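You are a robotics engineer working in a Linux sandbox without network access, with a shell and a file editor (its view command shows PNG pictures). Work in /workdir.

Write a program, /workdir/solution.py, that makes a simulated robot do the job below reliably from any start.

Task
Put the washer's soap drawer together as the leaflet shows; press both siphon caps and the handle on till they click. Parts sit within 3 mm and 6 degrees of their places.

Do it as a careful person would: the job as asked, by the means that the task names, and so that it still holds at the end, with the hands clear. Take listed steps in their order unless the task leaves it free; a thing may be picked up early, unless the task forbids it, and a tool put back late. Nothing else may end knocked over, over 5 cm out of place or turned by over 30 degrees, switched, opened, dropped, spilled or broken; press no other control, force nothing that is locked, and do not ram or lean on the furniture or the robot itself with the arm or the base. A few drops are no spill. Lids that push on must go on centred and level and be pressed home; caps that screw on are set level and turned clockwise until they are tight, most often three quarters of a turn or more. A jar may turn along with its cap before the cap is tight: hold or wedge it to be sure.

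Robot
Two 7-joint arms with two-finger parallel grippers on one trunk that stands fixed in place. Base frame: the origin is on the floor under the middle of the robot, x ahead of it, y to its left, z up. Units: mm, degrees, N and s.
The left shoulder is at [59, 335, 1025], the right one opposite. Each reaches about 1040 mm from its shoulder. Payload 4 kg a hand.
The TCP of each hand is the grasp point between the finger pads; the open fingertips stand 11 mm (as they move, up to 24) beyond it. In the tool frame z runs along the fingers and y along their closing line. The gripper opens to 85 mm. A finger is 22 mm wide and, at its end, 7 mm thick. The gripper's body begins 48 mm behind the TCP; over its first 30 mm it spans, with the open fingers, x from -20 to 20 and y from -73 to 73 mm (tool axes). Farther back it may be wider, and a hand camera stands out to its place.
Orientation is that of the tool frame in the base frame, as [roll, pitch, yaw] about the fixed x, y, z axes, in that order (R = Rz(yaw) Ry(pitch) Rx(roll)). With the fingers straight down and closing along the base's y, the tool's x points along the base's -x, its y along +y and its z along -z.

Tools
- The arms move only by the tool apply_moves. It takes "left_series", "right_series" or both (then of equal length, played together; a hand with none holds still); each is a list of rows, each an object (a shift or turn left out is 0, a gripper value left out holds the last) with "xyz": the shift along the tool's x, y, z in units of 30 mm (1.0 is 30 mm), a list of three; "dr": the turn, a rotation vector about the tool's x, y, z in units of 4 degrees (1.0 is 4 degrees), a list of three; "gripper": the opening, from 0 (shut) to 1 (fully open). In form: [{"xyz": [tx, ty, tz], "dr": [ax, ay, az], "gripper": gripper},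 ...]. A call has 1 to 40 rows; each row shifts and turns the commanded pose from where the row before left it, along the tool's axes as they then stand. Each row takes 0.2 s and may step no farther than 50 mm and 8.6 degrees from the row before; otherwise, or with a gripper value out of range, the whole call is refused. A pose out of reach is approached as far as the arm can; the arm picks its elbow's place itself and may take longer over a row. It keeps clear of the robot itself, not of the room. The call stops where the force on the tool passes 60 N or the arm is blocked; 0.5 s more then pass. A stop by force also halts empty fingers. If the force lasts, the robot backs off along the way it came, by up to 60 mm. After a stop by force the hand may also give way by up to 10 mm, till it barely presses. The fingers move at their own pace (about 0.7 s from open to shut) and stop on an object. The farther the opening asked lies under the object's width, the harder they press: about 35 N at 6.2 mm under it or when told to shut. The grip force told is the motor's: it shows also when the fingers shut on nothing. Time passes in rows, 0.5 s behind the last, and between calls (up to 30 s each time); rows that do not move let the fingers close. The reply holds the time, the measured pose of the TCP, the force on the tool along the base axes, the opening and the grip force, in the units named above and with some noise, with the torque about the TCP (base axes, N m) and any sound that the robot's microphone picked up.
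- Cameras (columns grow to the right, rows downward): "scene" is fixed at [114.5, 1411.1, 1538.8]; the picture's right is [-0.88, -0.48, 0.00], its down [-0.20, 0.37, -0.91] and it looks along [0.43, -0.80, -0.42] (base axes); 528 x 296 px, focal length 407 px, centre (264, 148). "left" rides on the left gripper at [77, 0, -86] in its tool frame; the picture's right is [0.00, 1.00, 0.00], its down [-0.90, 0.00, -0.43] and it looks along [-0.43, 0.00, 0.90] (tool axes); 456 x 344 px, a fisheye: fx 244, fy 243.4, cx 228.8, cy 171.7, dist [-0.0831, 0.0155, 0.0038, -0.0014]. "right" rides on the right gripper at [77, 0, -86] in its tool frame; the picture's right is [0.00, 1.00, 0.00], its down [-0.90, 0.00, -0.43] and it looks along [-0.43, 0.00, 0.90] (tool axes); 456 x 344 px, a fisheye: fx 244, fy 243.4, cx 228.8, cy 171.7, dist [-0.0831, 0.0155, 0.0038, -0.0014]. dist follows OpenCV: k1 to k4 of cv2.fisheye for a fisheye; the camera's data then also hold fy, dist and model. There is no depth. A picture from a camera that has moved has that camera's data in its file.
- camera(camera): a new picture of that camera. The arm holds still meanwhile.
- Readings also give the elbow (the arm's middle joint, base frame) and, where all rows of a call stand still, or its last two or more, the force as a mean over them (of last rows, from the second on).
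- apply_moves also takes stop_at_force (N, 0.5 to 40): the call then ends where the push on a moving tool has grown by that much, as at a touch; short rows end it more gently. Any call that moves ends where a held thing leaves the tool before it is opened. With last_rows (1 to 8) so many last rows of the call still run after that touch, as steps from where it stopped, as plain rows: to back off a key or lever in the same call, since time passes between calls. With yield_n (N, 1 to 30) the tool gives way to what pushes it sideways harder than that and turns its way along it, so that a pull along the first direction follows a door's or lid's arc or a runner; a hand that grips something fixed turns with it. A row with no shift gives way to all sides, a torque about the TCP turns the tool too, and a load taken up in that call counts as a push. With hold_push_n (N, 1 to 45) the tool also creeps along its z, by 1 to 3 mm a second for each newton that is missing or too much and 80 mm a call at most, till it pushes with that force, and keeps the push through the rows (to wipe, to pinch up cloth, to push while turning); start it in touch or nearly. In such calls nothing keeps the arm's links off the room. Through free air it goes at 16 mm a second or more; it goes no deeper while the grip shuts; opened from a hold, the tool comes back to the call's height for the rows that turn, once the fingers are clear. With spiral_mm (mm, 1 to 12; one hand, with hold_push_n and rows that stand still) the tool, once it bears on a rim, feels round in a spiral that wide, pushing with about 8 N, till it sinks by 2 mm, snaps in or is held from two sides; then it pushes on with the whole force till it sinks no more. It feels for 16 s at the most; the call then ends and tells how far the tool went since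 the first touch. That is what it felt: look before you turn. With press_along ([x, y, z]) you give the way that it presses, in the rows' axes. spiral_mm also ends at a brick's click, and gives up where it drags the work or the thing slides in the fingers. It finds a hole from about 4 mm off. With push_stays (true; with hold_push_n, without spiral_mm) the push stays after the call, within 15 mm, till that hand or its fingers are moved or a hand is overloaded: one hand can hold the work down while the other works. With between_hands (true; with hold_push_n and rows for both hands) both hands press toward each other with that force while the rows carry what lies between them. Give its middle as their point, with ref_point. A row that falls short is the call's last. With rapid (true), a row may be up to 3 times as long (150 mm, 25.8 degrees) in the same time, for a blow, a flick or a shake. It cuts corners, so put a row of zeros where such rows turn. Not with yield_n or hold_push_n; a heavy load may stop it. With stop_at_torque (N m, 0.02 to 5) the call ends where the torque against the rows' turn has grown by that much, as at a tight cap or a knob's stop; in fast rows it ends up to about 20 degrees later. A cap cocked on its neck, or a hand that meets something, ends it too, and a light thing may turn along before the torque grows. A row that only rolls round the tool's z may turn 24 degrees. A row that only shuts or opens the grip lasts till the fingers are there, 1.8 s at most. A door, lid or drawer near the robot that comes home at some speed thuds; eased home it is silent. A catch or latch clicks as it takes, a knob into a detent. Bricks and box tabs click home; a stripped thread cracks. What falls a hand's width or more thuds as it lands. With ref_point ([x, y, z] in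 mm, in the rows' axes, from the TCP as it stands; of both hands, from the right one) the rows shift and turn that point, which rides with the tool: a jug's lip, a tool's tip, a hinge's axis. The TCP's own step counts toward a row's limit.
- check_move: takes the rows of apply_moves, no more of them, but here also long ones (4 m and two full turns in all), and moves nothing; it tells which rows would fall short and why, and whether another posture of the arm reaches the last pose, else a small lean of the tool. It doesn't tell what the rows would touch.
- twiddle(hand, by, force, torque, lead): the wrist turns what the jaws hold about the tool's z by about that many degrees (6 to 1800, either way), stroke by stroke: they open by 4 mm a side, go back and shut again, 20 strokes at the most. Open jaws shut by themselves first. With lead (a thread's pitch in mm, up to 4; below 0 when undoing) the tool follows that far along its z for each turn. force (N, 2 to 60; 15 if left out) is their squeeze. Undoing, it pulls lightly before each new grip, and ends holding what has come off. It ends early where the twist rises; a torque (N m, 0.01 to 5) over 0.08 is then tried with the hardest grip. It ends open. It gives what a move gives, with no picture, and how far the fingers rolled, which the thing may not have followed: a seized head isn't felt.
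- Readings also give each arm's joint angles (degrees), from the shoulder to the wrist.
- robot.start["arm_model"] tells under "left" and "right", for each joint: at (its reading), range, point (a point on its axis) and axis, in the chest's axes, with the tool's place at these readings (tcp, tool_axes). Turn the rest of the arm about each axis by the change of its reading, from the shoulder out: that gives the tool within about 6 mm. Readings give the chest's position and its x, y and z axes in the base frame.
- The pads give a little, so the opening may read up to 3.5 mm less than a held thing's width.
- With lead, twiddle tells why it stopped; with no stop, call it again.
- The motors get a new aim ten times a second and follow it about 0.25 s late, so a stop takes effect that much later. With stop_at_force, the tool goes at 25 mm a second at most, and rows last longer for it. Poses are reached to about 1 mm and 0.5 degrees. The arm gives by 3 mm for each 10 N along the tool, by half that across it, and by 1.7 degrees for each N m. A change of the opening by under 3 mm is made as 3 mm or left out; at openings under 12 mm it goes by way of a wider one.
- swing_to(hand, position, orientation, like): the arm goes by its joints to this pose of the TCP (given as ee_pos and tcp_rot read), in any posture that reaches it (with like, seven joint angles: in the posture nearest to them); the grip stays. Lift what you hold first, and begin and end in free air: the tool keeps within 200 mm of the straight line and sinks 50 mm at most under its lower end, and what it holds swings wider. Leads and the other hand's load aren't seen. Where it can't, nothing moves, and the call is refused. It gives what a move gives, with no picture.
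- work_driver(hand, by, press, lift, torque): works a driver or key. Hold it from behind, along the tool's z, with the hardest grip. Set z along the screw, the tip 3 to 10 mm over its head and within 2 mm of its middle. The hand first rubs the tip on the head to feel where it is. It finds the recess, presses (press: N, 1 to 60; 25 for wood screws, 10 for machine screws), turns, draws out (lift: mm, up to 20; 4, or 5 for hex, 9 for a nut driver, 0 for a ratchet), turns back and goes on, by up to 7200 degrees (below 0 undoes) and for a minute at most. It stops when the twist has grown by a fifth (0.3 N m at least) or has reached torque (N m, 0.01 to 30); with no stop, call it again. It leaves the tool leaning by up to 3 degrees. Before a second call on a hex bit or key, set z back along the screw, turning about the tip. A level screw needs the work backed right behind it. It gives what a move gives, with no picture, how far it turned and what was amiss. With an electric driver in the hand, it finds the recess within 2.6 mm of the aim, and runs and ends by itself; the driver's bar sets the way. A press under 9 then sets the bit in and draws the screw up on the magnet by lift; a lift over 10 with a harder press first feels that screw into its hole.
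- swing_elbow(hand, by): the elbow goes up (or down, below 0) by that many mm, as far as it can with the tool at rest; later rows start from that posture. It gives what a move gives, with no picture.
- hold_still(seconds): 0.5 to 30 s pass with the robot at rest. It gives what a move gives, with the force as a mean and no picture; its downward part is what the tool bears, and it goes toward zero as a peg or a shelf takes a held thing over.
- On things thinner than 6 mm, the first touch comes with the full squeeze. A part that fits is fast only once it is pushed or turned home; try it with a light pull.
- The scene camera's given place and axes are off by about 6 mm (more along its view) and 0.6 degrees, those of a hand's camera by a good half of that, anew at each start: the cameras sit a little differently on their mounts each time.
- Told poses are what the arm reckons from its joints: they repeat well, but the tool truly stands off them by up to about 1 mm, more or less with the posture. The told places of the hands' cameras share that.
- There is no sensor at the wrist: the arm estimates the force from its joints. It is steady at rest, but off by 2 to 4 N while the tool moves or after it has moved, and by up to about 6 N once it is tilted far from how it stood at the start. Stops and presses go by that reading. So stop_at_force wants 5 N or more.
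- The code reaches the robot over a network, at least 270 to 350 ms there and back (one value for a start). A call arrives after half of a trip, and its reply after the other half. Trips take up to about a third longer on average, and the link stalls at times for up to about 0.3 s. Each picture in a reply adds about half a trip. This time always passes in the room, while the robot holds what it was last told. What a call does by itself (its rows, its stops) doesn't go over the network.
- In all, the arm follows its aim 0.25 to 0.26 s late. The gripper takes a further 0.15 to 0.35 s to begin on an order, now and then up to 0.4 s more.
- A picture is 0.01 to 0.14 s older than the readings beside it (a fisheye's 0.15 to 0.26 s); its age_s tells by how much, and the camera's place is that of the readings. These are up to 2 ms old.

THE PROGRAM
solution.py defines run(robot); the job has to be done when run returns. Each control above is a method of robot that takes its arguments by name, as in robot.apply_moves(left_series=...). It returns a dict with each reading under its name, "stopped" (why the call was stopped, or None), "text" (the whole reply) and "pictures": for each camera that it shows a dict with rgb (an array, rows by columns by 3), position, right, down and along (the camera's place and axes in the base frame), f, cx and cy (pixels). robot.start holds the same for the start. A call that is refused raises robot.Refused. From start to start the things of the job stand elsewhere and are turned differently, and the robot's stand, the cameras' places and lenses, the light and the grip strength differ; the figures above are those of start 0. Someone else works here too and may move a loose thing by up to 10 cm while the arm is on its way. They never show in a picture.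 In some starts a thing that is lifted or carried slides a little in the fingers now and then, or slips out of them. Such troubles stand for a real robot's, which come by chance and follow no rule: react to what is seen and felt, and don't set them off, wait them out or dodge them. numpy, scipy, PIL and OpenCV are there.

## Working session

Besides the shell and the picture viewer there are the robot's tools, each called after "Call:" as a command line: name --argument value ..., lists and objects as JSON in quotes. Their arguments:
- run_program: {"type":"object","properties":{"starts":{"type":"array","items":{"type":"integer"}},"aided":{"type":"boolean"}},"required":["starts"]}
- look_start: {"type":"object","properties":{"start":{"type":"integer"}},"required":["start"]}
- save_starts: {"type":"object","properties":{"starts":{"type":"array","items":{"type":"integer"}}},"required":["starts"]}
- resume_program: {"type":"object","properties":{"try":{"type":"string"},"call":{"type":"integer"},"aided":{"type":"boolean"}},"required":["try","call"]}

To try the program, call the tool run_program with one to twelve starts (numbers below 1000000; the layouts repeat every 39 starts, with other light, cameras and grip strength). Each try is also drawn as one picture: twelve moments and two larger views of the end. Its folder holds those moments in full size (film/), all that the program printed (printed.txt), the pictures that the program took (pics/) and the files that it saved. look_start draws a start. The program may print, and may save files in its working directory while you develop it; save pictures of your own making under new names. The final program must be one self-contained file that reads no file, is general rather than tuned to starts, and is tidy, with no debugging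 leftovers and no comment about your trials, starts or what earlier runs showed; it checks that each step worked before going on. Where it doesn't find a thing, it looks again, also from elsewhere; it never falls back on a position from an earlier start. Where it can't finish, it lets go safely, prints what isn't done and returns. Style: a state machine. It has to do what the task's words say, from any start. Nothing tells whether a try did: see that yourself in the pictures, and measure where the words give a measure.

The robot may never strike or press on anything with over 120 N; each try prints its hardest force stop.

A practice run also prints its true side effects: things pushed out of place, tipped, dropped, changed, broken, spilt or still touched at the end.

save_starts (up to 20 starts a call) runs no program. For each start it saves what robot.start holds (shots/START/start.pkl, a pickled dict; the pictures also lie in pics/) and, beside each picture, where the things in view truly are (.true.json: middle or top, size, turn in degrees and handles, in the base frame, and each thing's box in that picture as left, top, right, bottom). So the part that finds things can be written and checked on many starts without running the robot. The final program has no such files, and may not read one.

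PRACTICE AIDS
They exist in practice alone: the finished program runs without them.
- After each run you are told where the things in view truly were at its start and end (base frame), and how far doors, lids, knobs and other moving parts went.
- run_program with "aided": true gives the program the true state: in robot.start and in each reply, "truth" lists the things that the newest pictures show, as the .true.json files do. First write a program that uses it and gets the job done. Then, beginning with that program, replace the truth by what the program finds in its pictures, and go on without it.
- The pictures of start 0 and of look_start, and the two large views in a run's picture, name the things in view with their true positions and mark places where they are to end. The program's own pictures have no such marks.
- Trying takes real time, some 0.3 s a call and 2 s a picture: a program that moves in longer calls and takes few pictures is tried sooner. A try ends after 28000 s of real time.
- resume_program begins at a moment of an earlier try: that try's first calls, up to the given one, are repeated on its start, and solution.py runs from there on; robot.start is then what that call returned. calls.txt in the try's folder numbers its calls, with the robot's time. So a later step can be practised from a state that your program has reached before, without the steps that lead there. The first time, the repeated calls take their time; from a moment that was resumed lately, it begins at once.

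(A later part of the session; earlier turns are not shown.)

```bash
cd /workdir; ls -la . src dev; wc -l src/*; cat src/10_head.py src/20_shapes.py
```

```text
.:
total 84
drwxr-xr-x  9 agent agent  4096 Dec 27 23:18 .
drwxr-xr-x 22 root  root   4096 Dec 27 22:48 ..
drwxr-xr-x  2 agent agent  4096 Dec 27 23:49 dev
drwxr-xr-x  2 agent agent  4096 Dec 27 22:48 pics
drwxr-xr-x 18 agent agent  4096 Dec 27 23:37 runs
drwxr-xr-x 31 agent agent  4096 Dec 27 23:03 shots
-rw-r--r--  1 agent agent 41571 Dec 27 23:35 solution.py
drwxr-xr-x  2 agent agent  4096 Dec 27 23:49 src
drwxr-xr-x  3 agent agent  4096 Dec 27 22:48 start0
drwxr-xr-x  2 agent agent  4096 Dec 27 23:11 tmp
-rw-r--r--  1 agent agent   116 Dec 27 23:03 tools_view.py

dev:
total 49872
drwxr-xr-x 2 agent agent     4096 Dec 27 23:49 .
drwxr-xr-x 9 agent agent     4096 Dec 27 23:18 ..
-rw-r--r-- 1 agent agent     2186 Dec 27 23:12 base.py
-rw-r--r-- 1 agent agent      306 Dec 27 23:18 build.py
-rw-r--r-- 1 agent agent    14026 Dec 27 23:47 cal.pkl
-rw-r--r-- 1 agent agent  9467514 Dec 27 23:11 cal4.pkl
-rw-r--r-- 1 agent agent      629 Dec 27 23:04 e1.py
-rw-r--r-- 1 agent agent     1679 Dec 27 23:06 e2.py
-rw-r--r-- 1 agent agent     2213 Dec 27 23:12 e3.py
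-rw-r--r-- 1 agent agent     1600 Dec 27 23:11 f1.py
-rw-r--r-- 1 agent agent     4633 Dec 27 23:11 fitlib.py
-rw-r--r-- 1 agent agent     1904 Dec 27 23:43 mounts.pkl
-rw-r--r-- 1 agent agent     1391 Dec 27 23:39 offline.py
-rw-r--r-- 1 agent agent     1493 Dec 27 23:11 ortho.py
-rw-r--r-- 1 agent agent 41424844 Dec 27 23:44 pv.pkl
-rw-r--r-- 1 agent agent      485 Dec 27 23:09 sheet.py
-rw-r--r-- 1 agent agent    40338 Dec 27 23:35 sol.py
-rw-r--r-- 1 agent agent     1109 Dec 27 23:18 t_board.py
-rw-r--r-- 1 agent agent     1023 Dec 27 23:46 t_cal.py
-rw-r--r-- 1 agent agent     2700 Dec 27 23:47 t_col.py
-rw-r--r-- 1 agent agent     1118 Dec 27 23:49 t_find.py
-rw-r--r-- 1 agent agent     1153 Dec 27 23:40 t_pads.py
-rw-r--r-- 1 agent agent      758 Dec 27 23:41 t_pads2.py
-rw-r--r-- 1 agent agent      490 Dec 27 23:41 t_pads3.py
-rw-r--r-- 1 agent agent      759 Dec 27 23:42 t_pads4.py
-rw-r--r-- 1 agent agent     1359 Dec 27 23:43 t_pads5.py
-rw-r--r-- 1 agent agent     1657 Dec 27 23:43 t_pads6.py
-rw-r--r-- 1 agent agent     1677 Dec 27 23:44 t_pads7.py
-rw-r--r-- 1 agent agent      382 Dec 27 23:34 t_post.py
-rw-r--r-- 1 agent agent     1596 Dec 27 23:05 vis.py
-rw-r--r-- 1 agent agent     1231 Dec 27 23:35 x_collect.py

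src:
total 76
drwxr-xr-x 2 agent agent  4096 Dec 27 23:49 .
drwxr-xr-x 9 agent agent  4096 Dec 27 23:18 ..
-rw-r--r-- 1 agent agent  2681 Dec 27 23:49 10_head.py
-rw-r--r-- 1 agent agent 13275 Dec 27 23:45 20_shapes.py
-rw-r--r-- 1 agent agent 14251 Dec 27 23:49 30_vision.py
-rw-r--r-- 1 agent agent  6199 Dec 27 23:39 40_arm.py
-rw-r--r-- 1 agent agent  9163 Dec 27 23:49 50_parts.py
-rw-r--r-- 1 agent agent 11241 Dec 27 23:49 60_bench.py
   89 src/10_head.py
  255 src/20_shapes.py
  276 src/30_vision.py
  128 src/40_arm.py
  206 src/50_parts.py
  203 src/60_bench.py
 1157 total
"""Puts the washer's soap drawer together in the order of the leaflet.

Every part is found in the hand cameras' pictures by fitting its drawing to them, and is
measured again in the fingers, just over its place, before it is put in.  A state machine
(class Job) takes each part through find, take, aim, fit and check.  Units: mm, degrees, N.
"""
import copy
import itertools
from collections import namedtuple
from functools import cached_property, lru_cache

import cv2
import numpy as np
from scipy.spatial import cKDTree
from scipy.spatial.transform import Rotation


class Trouble(Exception):
    """A step did not work out; the state machine looks again."""


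# ------------------------------------------------------------------ poses (4 x 4 matrices)

X, Y, Z = np.eye(3)


def unit(vector):
    return vector / (np.linalg.norm(vector, axis=-1, keepdims=True) + 1e-12)


def pose(position=(0, 0, 0), axes=np.eye(3)):
    result = np.eye(4)
    result[:3, :3], result[:3, 3] = axes, position
    return result


def shift(x=0.0, y=0.0, z=0.0):
    return pose((x, y, z))


def turn(axis, degrees, about=np.zeros(3)):
    axes = Rotation.from_rotvec(unit(np.asarray(axis, float)) * degrees, degrees=True).as_matrix()
    return pose(about - axes @ about, axes)


def inverse(frame):
    return pose(-frame[:3, :3].T @ frame[:3, 3], frame[:3, :3].T)


def carry(frame, points):
    return np.asarray(points, float) @ frame[:3, :3].T + frame[:3, 3]


def nudge(steps):
    """Pose, or poses, of six numbers each: a shift and a rotation vector."""
    steps = np.asarray(steps, float)
    result = np.tile(np.eye(4), steps.shape[:-1] + (1, 1))
    result[..., :3, :3] = Rotation.from_rotvec(steps[..., 3:], degrees=True).as_matrix()
    result[..., :3, 3] = steps[..., :3]
    return result


def offset(origin, frame):
    """The six numbers that lead from one pose to another, in the axes of the first."""
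    step = inverse(origin) @ frame
    return np.r_[step[:3, 3], Rotation.from_matrix(step[:3, :3]).as_rotvec(degrees=True)]


def apart(one, other):
    """Distance and angle between two poses."""
    step = offset(one, other)
    return np.linalg.norm(step[:3]), np.linalg.norm(step[3:])


def angle(one, other):
    return np.degrees(np.arccos(np.clip(unit(one) @ unit(other), -1, 1)))


def frame_of(position, z_axis, y_hint):
    z_axis = unit(np.asarray(z_axis, float))
    x_axis = unit(np.cross(y_hint, z_axis))
    return pose(position, np.column_stack([x_axis, np.cross(z_axis, x_axis), z_axis]))


def heading(azimuth, elevation=0.0):
    a, e = np.radians([azimuth, elevation])
    return np.array([np.cos(a) * np.cos(e), np.sin(a) * np.cos(e), np.sin(e)])


# ------------------------------------------------------------------ shapes

def spread(low, high, spacing):
    count = max(1, int(round((high - low) / spacing)))
    return low + (np.arange(count) + 0.5) * (high - low) / count, (high - low) / count


def circle(radius, spacing):
    turns, _ = spread(0, 2 * np.pi, min(spacing / radius, 0.5))
    return np.column_stack([np.cos(turns), np.sin(turns), 0 * turns])


class Shape:
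    """Boxes (x0, x1, y0, y1, z0, z1), rods along z (x, y, z0, z1, radius) and the mouths of
    holes (middle, outward normal, radius)."""

    def __init__(self, boxes=(), rods=(), holes=(), spacing=3.0):
        self.boxes = np.sort(np.array(boxes, float).reshape(-1, 3, 2), axis=2)
        self.rods, self.holes, self.spacing = list(rods), list(holes), spacing
        spans = list(self.boxes) + [[(x - r, x + r), (y - r, y + r), (a, b)] for x, y, a, b, r in rods]
        self.low, self.high = np.min(spans, axis=(0, 2)), np.max(spans, axis=(0, 2))
        self.middle = (self.low + self.high) / 2

    def distance(self, points):
        """Signed distance of points from the surface."""
        best = np.full(len(points), np.inf)
        overs = [np.maximum(box[:, 0] - points, points - box[:, 1]) for box in self.boxes]
        overs += [np.column_stack([np.hypot(points[:, 0] - x, points[:, 1] - y) - r,
                                   np.maximum(a - points[:, 2], points[:, 2] - b)])
                  for x, y, a, b, r in self.rods]
        for over in overs:
            best = np.minimum(best, np.linalg.norm(np.maximum(over, 0), axis=1) + np.minimum(over.max(1), 0))
        return best

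    def entry(self, eye, rays, grown=0.0):
        """How far each ray from the eye runs before it enters the shape."""
        def slabs(low, high, reciprocal):
            first, second = (low - grown - eye) * reciprocal, (high + grown - eye) * reciprocal
            return np.minimum(first, second), np.maximum(first, second)

        result = np.full(len(rays), np.inf)
        reciprocal = 1 / np.where(np.abs(rays) < 1e-9, 1e-9, rays)
        near, far = slabs(self.low, self.high, reciprocal)
        close = np.flatnonzero((near.max(1) < far.min(1)) & (far.min(1) > 0))
        rays, reciprocal, best = rays[close], reciprocal[close], result[close]
        spans = []
        for box in self.boxes:
            near, far = slabs(box[:, 0], box[:, 1], reciprocal)
            spans.append((near.max(1), far.min(1)))
        for x, y, a, b, r in self.rods:
            near, far = slabs(np.full(3, a), np.full(3, b), reciprocal)
            start, square = eye[:2] - (x, y), (rays[:, :2] ** 2).sum(1) + 1e-12
            mid = -(rays[:, :2] @ start) / square
            half = np.sqrt(np.maximum(mid ** 2 - (start @ start - (r + grown) ** 2) / square, 0))
            spans.append((np.maximum(near[:, 2], mid - half), np.minimum(far[:, 2], mid + half)))
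        for near, far in spans:
            best = np.where((near < far) & (near > 0), np.minimum(best, near), best)
        result[close] = best
        return result

    @cached_property
    def skin(self):
        """Points on the surface, and their normals scaled by the area each stands for."""
        points, normals = [], []
        for box, axis, side in itertools.product(self.boxes, range(3), (0, 1)):
            lines = [([box[k, side]], 1.0) if k == axis else spread(*box[k], self.spacing) for k in range(3)]
            points.append(np.array(list(itertools.product(*[line for line, _ in lines]))))
            area = np.prod([step for _, step in lines])
            normals.append(np.tile(np.eye(3)[axis] * (2 * side - 1) * area, (len(points[-1]), 1)))
        for x, y, a, b, r in self.rods:
            heights, step = spread(a, b, self.spacing)
            ring = circle(r, self.spacing)
            points += [ring * r + (x, y, z) for z in heights]
            normals += [ring * 2 * np.pi * r / len(ring) * step] * len(heights)
            radii, step = spread(0, r, self.spacing)
            for radius, (z, sign) in itertools.product(radii, ((a, -1), (b, 1))):
                ring = circle(radius, self.spacing)
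                points.append(ring * radius + (x, y, z))
                normals.append(np.tile(Z * sign * 2 * np.pi * radius / len(ring) * step, (len(ring), 1)))
        points, normals = np.vstack(points), np.vstack(normals)
        keep = self.distance(points + 0.1 * unit(normals)) > 0.05
        return points[keep], normals[keep]

    @cached_property
    def creases(self):
        """Points on the sharp outer edges, with the normals of the faces that meet there."""
        found = []
        for box, axis, i, j in itertools.product(self.boxes, range(3), (0, 1), (0, 1)):
            a, b = (axis + 1) % 3, (axis + 2) % 3
            line, _ = spread(*box[axis], self.spacing * 0.7)
            points = np.zeros((len(line), 3))
            points[:, axis], points[:, a], points[:, b] = line, box[a, i], box[b, j]
            found.append(np.broadcast_arrays(points, np.eye(3)[a] * (2 * i - 1), np.eye(3)[b] * (2 * j - 1)))
        for x, y, a, b, r in self.rods:
            ring = circle(r, self.spacing * 0.5)
            found += [np.broadcast_arrays(ring * r + (x, y, z), ring, Z * sign) for z, sign in ((a, -1), (b, 1))]
        points, first, second = (np.vstack(column) for column in zip(*found))
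        keep = np.all([self.distance(points + 0.2 * side) > 0.05
                       for side in (first + second, first - second, second - first)], axis=0)
        found = [(points[keep], first[keep], second[keep])]
        for middle, normal, r in self.holes:
            ring = circle(r, self.spacing * 0.5) @ frame_of(middle, normal, (1, 2, 3))[:3, :3].T
            found.append(np.broadcast_arrays(ring * r + middle, -ring, np.asarray(normal, float)))
        return [np.vstack(column) for column in zip(*found)]

    @cached_property
    def hull(self):
        """Points that stand for the shape when it is kept clear of other things."""
        return np.vstack([self.skin[0], self.creases[0]])

    def edges(self, eye):
        """Edge points that face the eye, their directions, and which lie on the outline."""
        points, first, second = self.creases
        facing = [((eye - points) * normal).sum(1) > 0 for normal in (first, second)]
        keep = facing[0] | facing[1]
        found = [(points[keep], np.cross(first, second)[keep], (facing[0] ^ facing[1])[keep])]
        for x, y, a, b, r in self.rods:
            toward = np.r_[eye[:2] - (x, y), 0]
            share = min(r / (np.linalg.norm(toward) + 1e-9), 1.0)
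            heights, _ = spread(a, b, self.spacing * 0.5)
            for sign in (-1, 1):
                normal = unit(toward) * share + np.cross(Z, unit(toward)) * sign * np.sqrt(1 - share ** 2)
                line = normal * r + (x, y, 0) + heights[:, None] * Z
                line = line[self.distance(line + 0.2 * normal) > 0.05]
                found.append((line, np.tile(Z, (len(line), 1)), np.ones(len(line), bool)))
        return [np.concatenate(column) for column in zip(*found)]


class Lines:
    """Straight edges (x0, x1, y0, y1, z0, z1) that hide nothing."""

    def __init__(self, spans):
        ends = np.array(spans, float).reshape(-1, 1, 3, 2)
        self.points = (ends[..., 0] + (ends[..., 1] - ends[..., 0]) * np.linspace(0.15, 0.85, 12)[:, None]).reshape(-1, 3)
        self.ways = unit(ends[:, 0, :, 1] - ends[:, 0, :, 0]).repeat(12, axis=0)

    def entry(self, eye, rays, grown=0.0):
        return np.full(len(rays), np.inf)

    def edges(self, eye):
        return self.points, self.ways, np.ones(len(self.points), bool)


class Body:
    """A shape at a place in the base frame."""

    def __init__(self, shape, place, colour=None):
        self.shape, self.pose, self.colour = shape, place, colour

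    @property
    def middle(self):
        return carry(self.pose, self.shape.middle)

    def entry(self, eye, rays, grown=0.0):
        return self.shape.entry(carry(inverse(self.pose), eye), rays @ self.pose[:3, :3], grown)


def clearance(points, bodies, enough=12.0):
    """The least distance from the points to the bodies, told up to 'enough'."""
    least = enough
    for body in bodies:
        local = carry(inverse(body.pose), points)
        local = local[((local > body.shape.low - least) & (local < body.shape.high + least)).all(1)]
        if len(local):
            least = min(least, body.shape.distance(local).min())
    return least


def mirrored(boxes, axis):
    boxes = np.array(boxes, float).reshape(-1, 3, 2)
    twins = boxes.copy()
    twins[:, axis] *= -1
    return [box.ravel() for box in np.vstack([boxes, twins])]


def cheeks(x, y, length, inner, outer, height, along=0):
    """Two blocks with a gap between them that runs along x (0) or y (1)."""
    spans = [[(-length / 2, length / 2), (side * inner, side * outer)] for side in (-1, 1)]
    return [(*np.add(span[along], x), *np.add(span[1 - along], y), *height) for span in spans]


# ------------------------------------------------------------------ the drawings of the kit
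# The board's frame lies in the middle of its top, with the leaflet toward +x and the drawer's
# front toward +y.  The frames of the parts lie in the middle of their feet.

NEAR_SLOTS, FAR_SLOTS, ROW = (20, -50), (40, -85), 34
POSTS = ((-ROW, 50), (-ROW, -15))
FLOOR, RIM, POST_TOP = 4.0, 56.0, 30.0
CAP_LENGTH, CAP_RADIUS = 38.0, 11.0
HOLE_HEIGHT, PEG_LENGTH = 46.0, 7.0
PLATE_RACKS = ((-15, -290), (85, -210), (-15, -210), (85, -290))

BOARD = Shape([(-140, 140, -340, 340, -10, 0)], spacing=6)
TABLE = Shape([(-155, 480, -385, 385, -40, -10)], spacing=20)
RACKS = Shape(
    [box for x, y in PLATE_RACKS for box in cheeks(x, y, 40, 2.5, 8.5, (0, 12))]
    + [box for y in (-35, 65) for box in cheeks(-100, y, 30, 2.5, 8.5, (0, 12), along=1)]
    + [box for x in (-15, 115) for box in cheeks(x, 304, 24, 4.5, 10.5, (0, 14))]
    + [box for y in (-90, 50) for box in cheeks(55, y, 40, 70.5, 76.5, (0, 12), along=1)]
    + [(25, 85, -146.5, -140.5, 0, 12), (13, 107, 198, 222, 0, 10)])
LEAFLET = Shape([(0, 4, -210, 210, 0, 305)], spacing=8)
LEAFLET_STANDS = shift(163, 0, -10) @ turn(Y, 30)
SHELL = Shape(
    mirrored([(66, 70, -120, 120, 0, RIM)], 0) + mirrored([(-70, 70, 116, 120, 0, RIM)], 1)
    + [(-70, 70, -120, 120, 0, FLOOR), (-35, 35, 120, 124.5, 0, 54), (-45, 45, 124.5, 128, 0, 54),
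       (-51, 51, 120, 128, 0, 4)]
    + [box for y in NEAR_SLOTS for box in cheeks(-63, y, 6, 2.5, 5.5, (FLOOR, 48))]
    + [box for y in FAR_SLOTS for box in cheeks(63, y, 6, 2.5, 5.5, (FLOOR, 48))]
    + [box for y in (-113, 113) for box in cheeks(0, y, 6, 2.5, 5.5, (FLOOR, 48), along=1)],
    rods=[(x, y, FLOOR, POST_TOP, 4.2) for x, y in POSTS])
SHELL_STANDS = shift(55, -20)
CAP = Shape(rods=[(0, 0, 0, CAP_LENGTH, CAP_RADIUS)])
LONG_DIVIDER = Shape(
    [(-115.5, 115.5, -2, 2, 0, 52), (-30, 0, -2, 2, 52, 70)]
    + [box for x in NEAR_SLOTS for box in cheeks(x, 5, 6, 2.5, 5.5, (2, 45), along=1)]
    + [box for x in FAR_SLOTS for box in cheeks(x, -5, 6, 2.5, 5.5, (2, 45), along=1)])
PLATE = Shape([(-31.5, 31.5, -2, 2, 0, 50), (-12, 12, -2, 2, 50, 68)], spacing=2.5)
COVER = Shape([(-47, 47, -35, 35, 7, 10), (-29, -5, -5, 5, 10, 26)], holes=[((23, 0, 10), Z, 16)])
PANEL = Shape(
    [(-80, 80, -4, 4, 0, 80)] + mirrored([(45.5, 51, -12, -4, 4, 52), (38, 51, -12, -8.5, 4, 52)], 0),
    holes=[((x, 4, HOLE_HEIGHT), Y, 3.5) for x in (-35, 35)])
HANDLE = Shape([(-50, 50, -8, 8, 23, 35)], spacing=2.5,
               rods=[rod for x in (-35, 35) for rod in ((x, 0, PEG_LENGTH, 23, 7), (x, 0, 0, PEG_LENGTH, 3))])


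# ------------------------------------------------------------------ the hand, in its tool frame

FULL_OPENING = 85.0
EYE = pose((77, 0, -86), np.column_stack([Y, heading(180, -25.5), heading(180, 64.5)]))
OPEN_PADS = Lines(mirrored([(-11.1, 8.4, 42.7, 42.7, 10.2, 10.2), (-11.1, -11.1, 42.7, 42.7, -25, 10.2),
                            (8.4, 8.4, 42.8, 51.3, 10.2, 10.2), (8.4, 8.4, 45.9, 45.9, -25, 10.2)], 1))


def fingertip(opening):
    """How far the fingertips stand beyond the TCP."""
    return np.sqrt(57.0 ** 2 - (opening / 2 - 6.5) ** 2) - 33.0


@lru_cache(maxsize=None)
def hand_shape(opening):
    half, tip = opening / 2, fingertip(opening)
    knuckle, crank = np.array([half + 25, tip - 50]), np.array([56 + opening / 7, -64 - opening * 0.28])
    boxes = [(-11, 11, half, half + 7.5, tip - 37.5, tip), (-8, 8, half, half + 14, tip - 38, tip - 5),
             (-14, 14, half + 2, half + 17, tip - 50, tip - 37), (-14, 14, half + 2, half + 26, tip - 55, tip - 42)]
    for share in np.linspace(0, 1, 6):
        y, z = knuckle + (crank - knuckle) * share
        boxes.append((-14, 14, y - 7, y + 7, z - 7, z + 7))
        y, z = (half + 10) * (1 - share) + 13 * share, (tip - 55) * (1 - share) - 80 * share
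        boxes.append((-19, 19, y - 7, y + 7, z - 7, z + 7))
    return Shape(mirrored(boxes, 1) + [(-20, 20, -28, 28, -70, -48), (-20, 20, -44, 44, -100, -62),
                                       (-59, -30, -16, 16, -122, -79), (62, 99, -17, 17, -115, -79),
                                       (35, 65, -17, 17, -126, -100), (35, 84, -47, 47, -168, -141)],
                 rods=[(0, 0, -320, -98, 42)], spacing=6)
```

```bash
cd /workdir; cat src/30_vision.py
```

```text
# ------------------------------------------------------------------ pictures

STEADY_VIEW = np.array([0.35, 0.35, 0.35, 0.08, 0.08, 0.08])
LOOSE_MOUNT = np.array([3.0, 3.0, 6.0, 0.4, 0.4, 0.4])


def sample(image, pixels, method=cv2.INTER_LINEAR):
    """Values of an image at a two-dimensional array of pixels."""
    pixels = pixels.astype(np.float32)
    return cv2.remap(image, pixels[..., 0], pixels[..., 1], method)


def in_sight(eye, points, bodies, grown=-0.1):
    """Which of the points have none of the bodies between them and the eye."""
    rays, reach = unit(points - eye), np.linalg.norm(points - eye, axis=1)
    seen = np.ones(len(points), bool)
    for body in bodies:
        seen[seen] = body.entry(eye, rays[seen], grown) > reach[seen] - 0.5
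    return seen


class View:
    """A hand camera's picture, the place it was taken from, and the hands that hide part of it."""

    def __init__(self, picture, arm, tool, hands, steady=STEADY_VIEW):
        self.picture, self.rgb = picture, np.asarray(picture["rgb"], np.float32)
        self.focal = np.array([picture["f"], picture.get("fy", picture["f"])])
        self.centre = np.array([picture["cx"], picture["cy"]])
        self.lens = np.r_[np.asarray(picture["dist"], float)[::-1], 1.0]
        self.arm, self.told, self.hands = arm, tool @ EYE, hands
        self.drift, self.steady = np.zeros(6), steady

    @property
    def pose(self):
        return self.told @ nudge(self.arm.mount + self.drift)

    @property
    def eye(self):
        return self.pose[:3, 3]

    def project(self, points):
        local = carry(inverse(self.pose), points)
        across = np.hypot(local[..., 0], local[..., 1]) + 1e-9
        theta = np.minimum(np.arctan2(across, local[..., 2]), 1.5)
        scale = theta * np.polyval(self.lens, theta ** 2) / across
        return self.centre + self.focal * local[..., :2] * scale[..., None]

    def rays(self, pixels):
        flat = (pixels - self.centre) / self.focal
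        radius = np.linalg.norm(flat, axis=-1, keepdims=True) + 1e-9
        theta = radius
        for _ in range(8):
            theta = radius / np.polyval(self.lens, theta ** 2)
        return np.concatenate([flat / radius * np.sin(theta), np.cos(theta)], axis=-1) @ self.pose[:3, :3].T

    def framed(self, pixels, border=4):
        size = np.array(self.rgb.shape[1::-1])
        return (((pixels > border) & (pixels < size - 1 - border)).all(-1)
                & (np.linalg.norm((pixels - self.centre) / self.focal, axis=-1) < 0.95))

    def sees(self, points, bodies):
        """Which of the points lie in the picture with nothing in front of them."""
        seen = self.framed(self.project(points))
        seen[seen] = in_sight(self.eye, points[seen], self.hands, 1.5)
        seen[seen] = in_sight(self.eye, points[seen], bodies)
        return seen

    @cached_property
    def grid(self):
        """Every second pixel of every second row."""
        rows, columns = self.rgb.shape[:2]
        return np.stack(np.meshgrid(np.arange(0.5, columns, 2), np.arange(0.5, rows, 2)), axis=-1)

    def covered(self, bodies, grown):
        """Mask of the pixels in which these bodies stand."""
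        rays, mask = self.rays(self.grid).reshape(-1, 3), np.zeros(self.grid.shape[:2], bool)
        for body in bodies:
            mask |= np.isfinite(body.entry(self.eye, rays, grown)).reshape(mask.shape)
        return mask.repeat(2, 0).repeat(2, 1)

    @cached_property
    def blind(self):
        return self.covered(self.hands, 1.0) | ~self.framed(self.grid, 0).repeat(2, 0).repeat(2, 1)

    def likeness(self, colour):
        """For each pixel, from -1 to 1, whether it has this colour."""
        rgb = cv2.GaussianBlur(self.rgb, (0, 0), 0.6) / self.arm.white
        light = rgb.mean(2)
        red, green, blue = np.moveaxis(rgb / (3 * light[..., None] + 0.06), 2, 0)
        greenish, reddish = green - (red + blue) / 2, red - blue
        margins = {
            "wood": ((reddish - 0.1) / 0.04, (light - 0.2) / 0.05),
            "blue": ((-reddish - 0.13) / 0.08,),
            "green": ((greenish - 0.1) / 0.03, (green - red - 0.04) / 0.03),
            "orange": ((reddish - 0.37) / 0.05, (red - green - 0.18) / 0.04, (light - 0.15) / 0.04),
            "black": ((0.21 - light) / 0.06,),
            "grey": ((0.1 - np.abs(reddish)) / 0.04, (0.02 - greenish) / 0.012, (light - 0.16) / 0.05),
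        }[colour]
        return np.clip(np.min(margins, axis=0), -1, 1).astype(np.float32)

    def evidence(self, colour, table, known):
        """The likeness over the table, left open where a known body may hide a thing or pass for it."""
        alike = [body for body in known if body.colour in (colour, "any")]
        result = self.likeness(colour)
        result[self.covered([body for body in known if body not in alike], 0.5) & (result < 0)] = 0
        result[~self.covered([table], 12.0) & (result > 0)] = 0
        result[self.blind | self.covered(alike, 2.0)] = 0
        return result

    def edges(self, body, bodies):
        """The edge points of a body that this picture can show, and their normals in it."""
        points, ways, outline = body.shape.edges(carry(inverse(body.pose), self.eye))
        world = carry(body.pose, points)
        seen = self.sees(world, bodies) & (np.linalg.norm(world - self.eye, axis=1) < 520)
        pixels = self.project(world)
        along = self.project(carry(body.pose, points + 0.5 * ways)) - pixels
        if (seen & outline).any():
            seen &= outline | (cKDTree(pixels[seen & outline]).query(pixels)[0] > 3.5)
        seen &= np.linalg.norm(along, axis=1) > 0.1
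        return points[seen], unit(along[seen])[:, ::-1] * (-1, 1)

    def nearest_edges(self, pixels, normals, reach):
        """Along each normal: how far off the likeliest edge lies, and how strong it is."""
        steps = np.arange(-reach - 1, reach + 1.01, 0.25)
        line = pixels[:, None] + normals[:, None] * steps[:, None]
        beside = (normals[:, ::-1] * (-1, 1))[:, None]
        profile = sum(sample(self.rgb, line + side * beside, cv2.INTER_CUBIC) for side in (-1, 0, 1)) / 3
        slope = np.linalg.norm(profile[:, 4:] - profile[:, :-4], axis=2) / np.sqrt(3)
        before, middle, after, steps = slope[:, :-2], slope[:, 1:-1], slope[:, 2:], steps[3:-3]
        merit = np.where((middle >= before) & (middle > after), middle * np.exp(-(steps / reach) ** 2), 0)
        best = np.arange(len(pixels)), merit.argmax(1)
        curve = np.minimum(before[best] - 2 * middle[best] + after[best], -1e-6)
        distance = steps[best[1]] + np.clip(0.125 * (before[best] - after[best]) / curve, -0.25, 0.25)
        return distance, np.where(merit[best] > 0, middle[best], 0)


def view_of_pads(views):
    """The mean of one camera's pictures, in which only its open fingers stay sharp, in the tool's frame."""
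    picture = dict(views[0].picture, rgb=np.mean([view.rgb for view in views], axis=0))
    return View(picture, views[0].arm, np.eye(4), [], STEADY_VIEW / 20)


def silhouette(view, colour):
    """A view in which the only edges are the borders of one colour."""
    twin = copy.copy(view)
    twin.rgb = np.repeat(cv2.GaussianBlur(view.likeness(colour), (0, 0), 1.0)[..., None] * 60, 3, axis=2)
    return twin


def fit_edges(views, free, fixed, others=(), reaches=(4, 3, 2, 1.5, 1.5), mounts=False):
    """Moves the free bodies ({body: how far it may be off, along and about its axes}) and the
    cameras until the edges of the free and the fixed bodies lie on those in the pictures."""
    arms = list({view.arm.name: view.arm for view in views}.values()) if mounts else []
    owners = list(free) + list(views) + arms
    column = {owner: slice(6 * i, 6 * i + 6) for i, owner in enumerate(owners)}
    spreads = np.concatenate(list(free.values()) + [view.steady for view in views] + [LOOSE_MOUNT] * len(arms))
    state = np.concatenate([np.zeros(6)] * len(free) + [view.drift for view in views] + [arm.mount for arm in arms])
    starts = {body: body.pose @ pose(body.shape.middle) for body in free}
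    bodies = list(free) + list(fixed)

    def leverage(frame, points, gradient):
        return np.hstack([gradient @ frame[:3, :3],
                          np.radians(np.cross(points - frame[:3, 3], gradient) @ frame[:3, :3])])

    for round_, reach in enumerate(reaches):
        if round_ % 2 == 0:
            edges = [(view, body, *view.edges(body, bodies + list(others))) for view in views for body in bodies]
        matches = []
        for view, body, points, normals in edges:
            if len(points):
                pixels = view.project(carry(body.pose, points))
                distance, strength = view.nearest_edges(pixels, normals, reach)
                matches.append((view, body, points, normals, pixels + normals * distance[:, None],
                                np.clip((strength - 3) / 15, 0, 1)))
        for _ in range(3):
            normal, pull = np.diag(spreads ** -2.0), -state * spreads ** -2.0
            for view, body, points, normals, targets, trust in matches:
                world = carry(body.pose, points)
                pixels = view.project(world[None] + np.vstack([np.zeros(3), np.eye(3) * 0.1])[:, None])
                miss = ((targets - pixels[0]) * normals).sum(1)
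                gradient = ((pixels[1:] - pixels[0]) * normals).sum(2).T / 0.1
                rows = np.zeros((len(points), len(state)))
                rows[:, column[view]] = -leverage(view.pose, world, gradient)
                if mounts:
                    rows[:, column[view.arm]] = rows[:, column[view]]
                if body in free:
                    rows[:, column[body]] = leverage(pose(body.middle, starts[body][:3, :3]), world, gradient)
                weight = 2 * trust / (1 + (miss / max(0.4, reach / 3)) ** 2) ** 2
                normal += rows.T @ (rows * weight[:, None])
                pull += rows.T @ (weight * miss)
            state = state + np.linalg.solve(normal, pull)
            for body in free:
                body.pose = starts[body] @ nudge(state[column[body]]) @ pose(-body.shape.middle)
            for view in views:
                view.drift = state[column[view]]
            for arm in arms:
                arm.mount = state[column[arm]]


def support(views, body, others):
    """The share of a body's edges that the pictures bear out, and how many were in sight."""
    hits = []
    for view in views:
        points, normals = view.edges(body, [body] + list(others))
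        if len(points):
            distance, strength = view.nearest_edges(view.project(carry(body.pose, points)), normals, 2)
            hits.extend((np.abs(distance) < 0.8) & (strength > 4))
    return (np.mean(hits) if hits else 0.0), len(hits)


def coverage(views, maps, shape, poses):
    """For each pose, how well the shape covers its colour in the pictures (1 at best)."""
    points, normals = shape.skin
    every = max(1, len(points) // 350)
    picks = np.random.default_rng(0).permutation(len(points))[::every]
    world = points[picks] @ poses[:, :3, :3].transpose(0, 2, 1) + poses[:, None, :3, 3]
    normals = normals[picks] @ poses[:, :3, :3].transpose(0, 2, 1)
    gained, usual = 0.0, 0.0
    for view, evidence in zip(views, maps):
        toward = view.eye - world
        area = np.maximum((toward * normals).sum(2), 0) / np.linalg.norm(toward, axis=2) ** 3
        gained = gained + (area * sample(evidence, view.project(world))).sum(1)
        usual = usual + area.sum(1)
    return gained / usual


def climb(merit, start, spreads, middle, rounds=7, count=120):
    """Random search for the pose of most merit near a start; turns are about 'middle'."""
    random = np.random.default_rng(1)
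    best, spreads = np.zeros(6), np.asarray(spreads, float)
    before, after = start @ pose(middle), pose(-middle)
    for round_ in range(rounds):
        steps = best + random.normal(size=(count, 6)) * spreads * 0.68 ** round_
        steps[0] = best
        merits = merit(before @ nudge(steps) @ after)
        best = steps[merits.argmax()]
    return before @ nudge(best) @ after, merits.max()


def find_mount(view, pads):
    """Sets where a camera sits on its hand, by its picture of the finger pads."""
    tries = []
    for guess in itertools.product((-4, 0, 4), (-5, 0, 5), (-12, -6, 0, 6, 12)):
        view.arm.mount = np.r_[guess, 0.0, 0.0, 0.0]
        fit_edges([view], {}, [pads], reaches=(6, 4, 2), mounts=True)
        tries.append((support([view], pads, [])[0], view.arm.mount))
    view.arm.mount = max(tries, key=lambda found: found[0])[1]


def overhead(view, image, frame, xs, ys):
    """An image as it falls on the plane z = 0 of a frame; its rows run along x."""
    grid = np.stack(np.meshgrid(xs, ys, [0.0], indexing="ij"), axis=-1)[:, :, 0]
    return sample(image, view.project(carry(frame, grid)))


def find_board(views):
    """The board's rough pose: wood of its size, with the pale shell at its place on it."""
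    cell = 8.0
    xs, ys = np.arange(0, 1100, cell), np.arange(-900, 900, cell)
    maps = [np.where(view.blind, 0, view.likeness("wood")).astype(np.float32) for view in views]
    across, along = np.meshgrid(np.arange(-36, 37) * cell, np.arange(-54, 55) * cell, indexing="ij")
    best = (-1.0, None)
    for height in np.arange(650, 851, 10.0):
        plan = sum(overhead(view, wood, shift(z=height), xs, ys) for view, wood in zip(views, maps))
        for yaw in range(-24, 25, 3):
            x, y, _ = np.moveaxis(carry(turn(Z, -yaw), np.stack([across, along, 0 * along], -1)), -1, 0)
            beyond = np.maximum(np.abs(x) - BOARD.high[0], np.abs(y) - BOARD.high[1])
            pattern = np.where(beyond < -30, 0.2, np.where(beyond < 0, 1.0, np.where(beyond < 30, -1.0, 0.0)))
            pattern[(np.abs(x - SHELL_STANDS[0, 3]) < 60) & (np.abs(y - SHELL_STANDS[1, 3]) < 110)] = -0.5
            match = cv2.matchTemplate(plan, pattern.astype(np.float32), cv2.TM_CCORR) / np.abs(pattern).sum()
            row, column = np.unravel_index(match.argmax(), match.shape)
            if match.max() > best[0]:
                best = match.max(), shift(xs[row + 36], ys[column + 54], height) @ turn(Z, yaw)
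    return best[1] if best[0] > 0.3 else None
```

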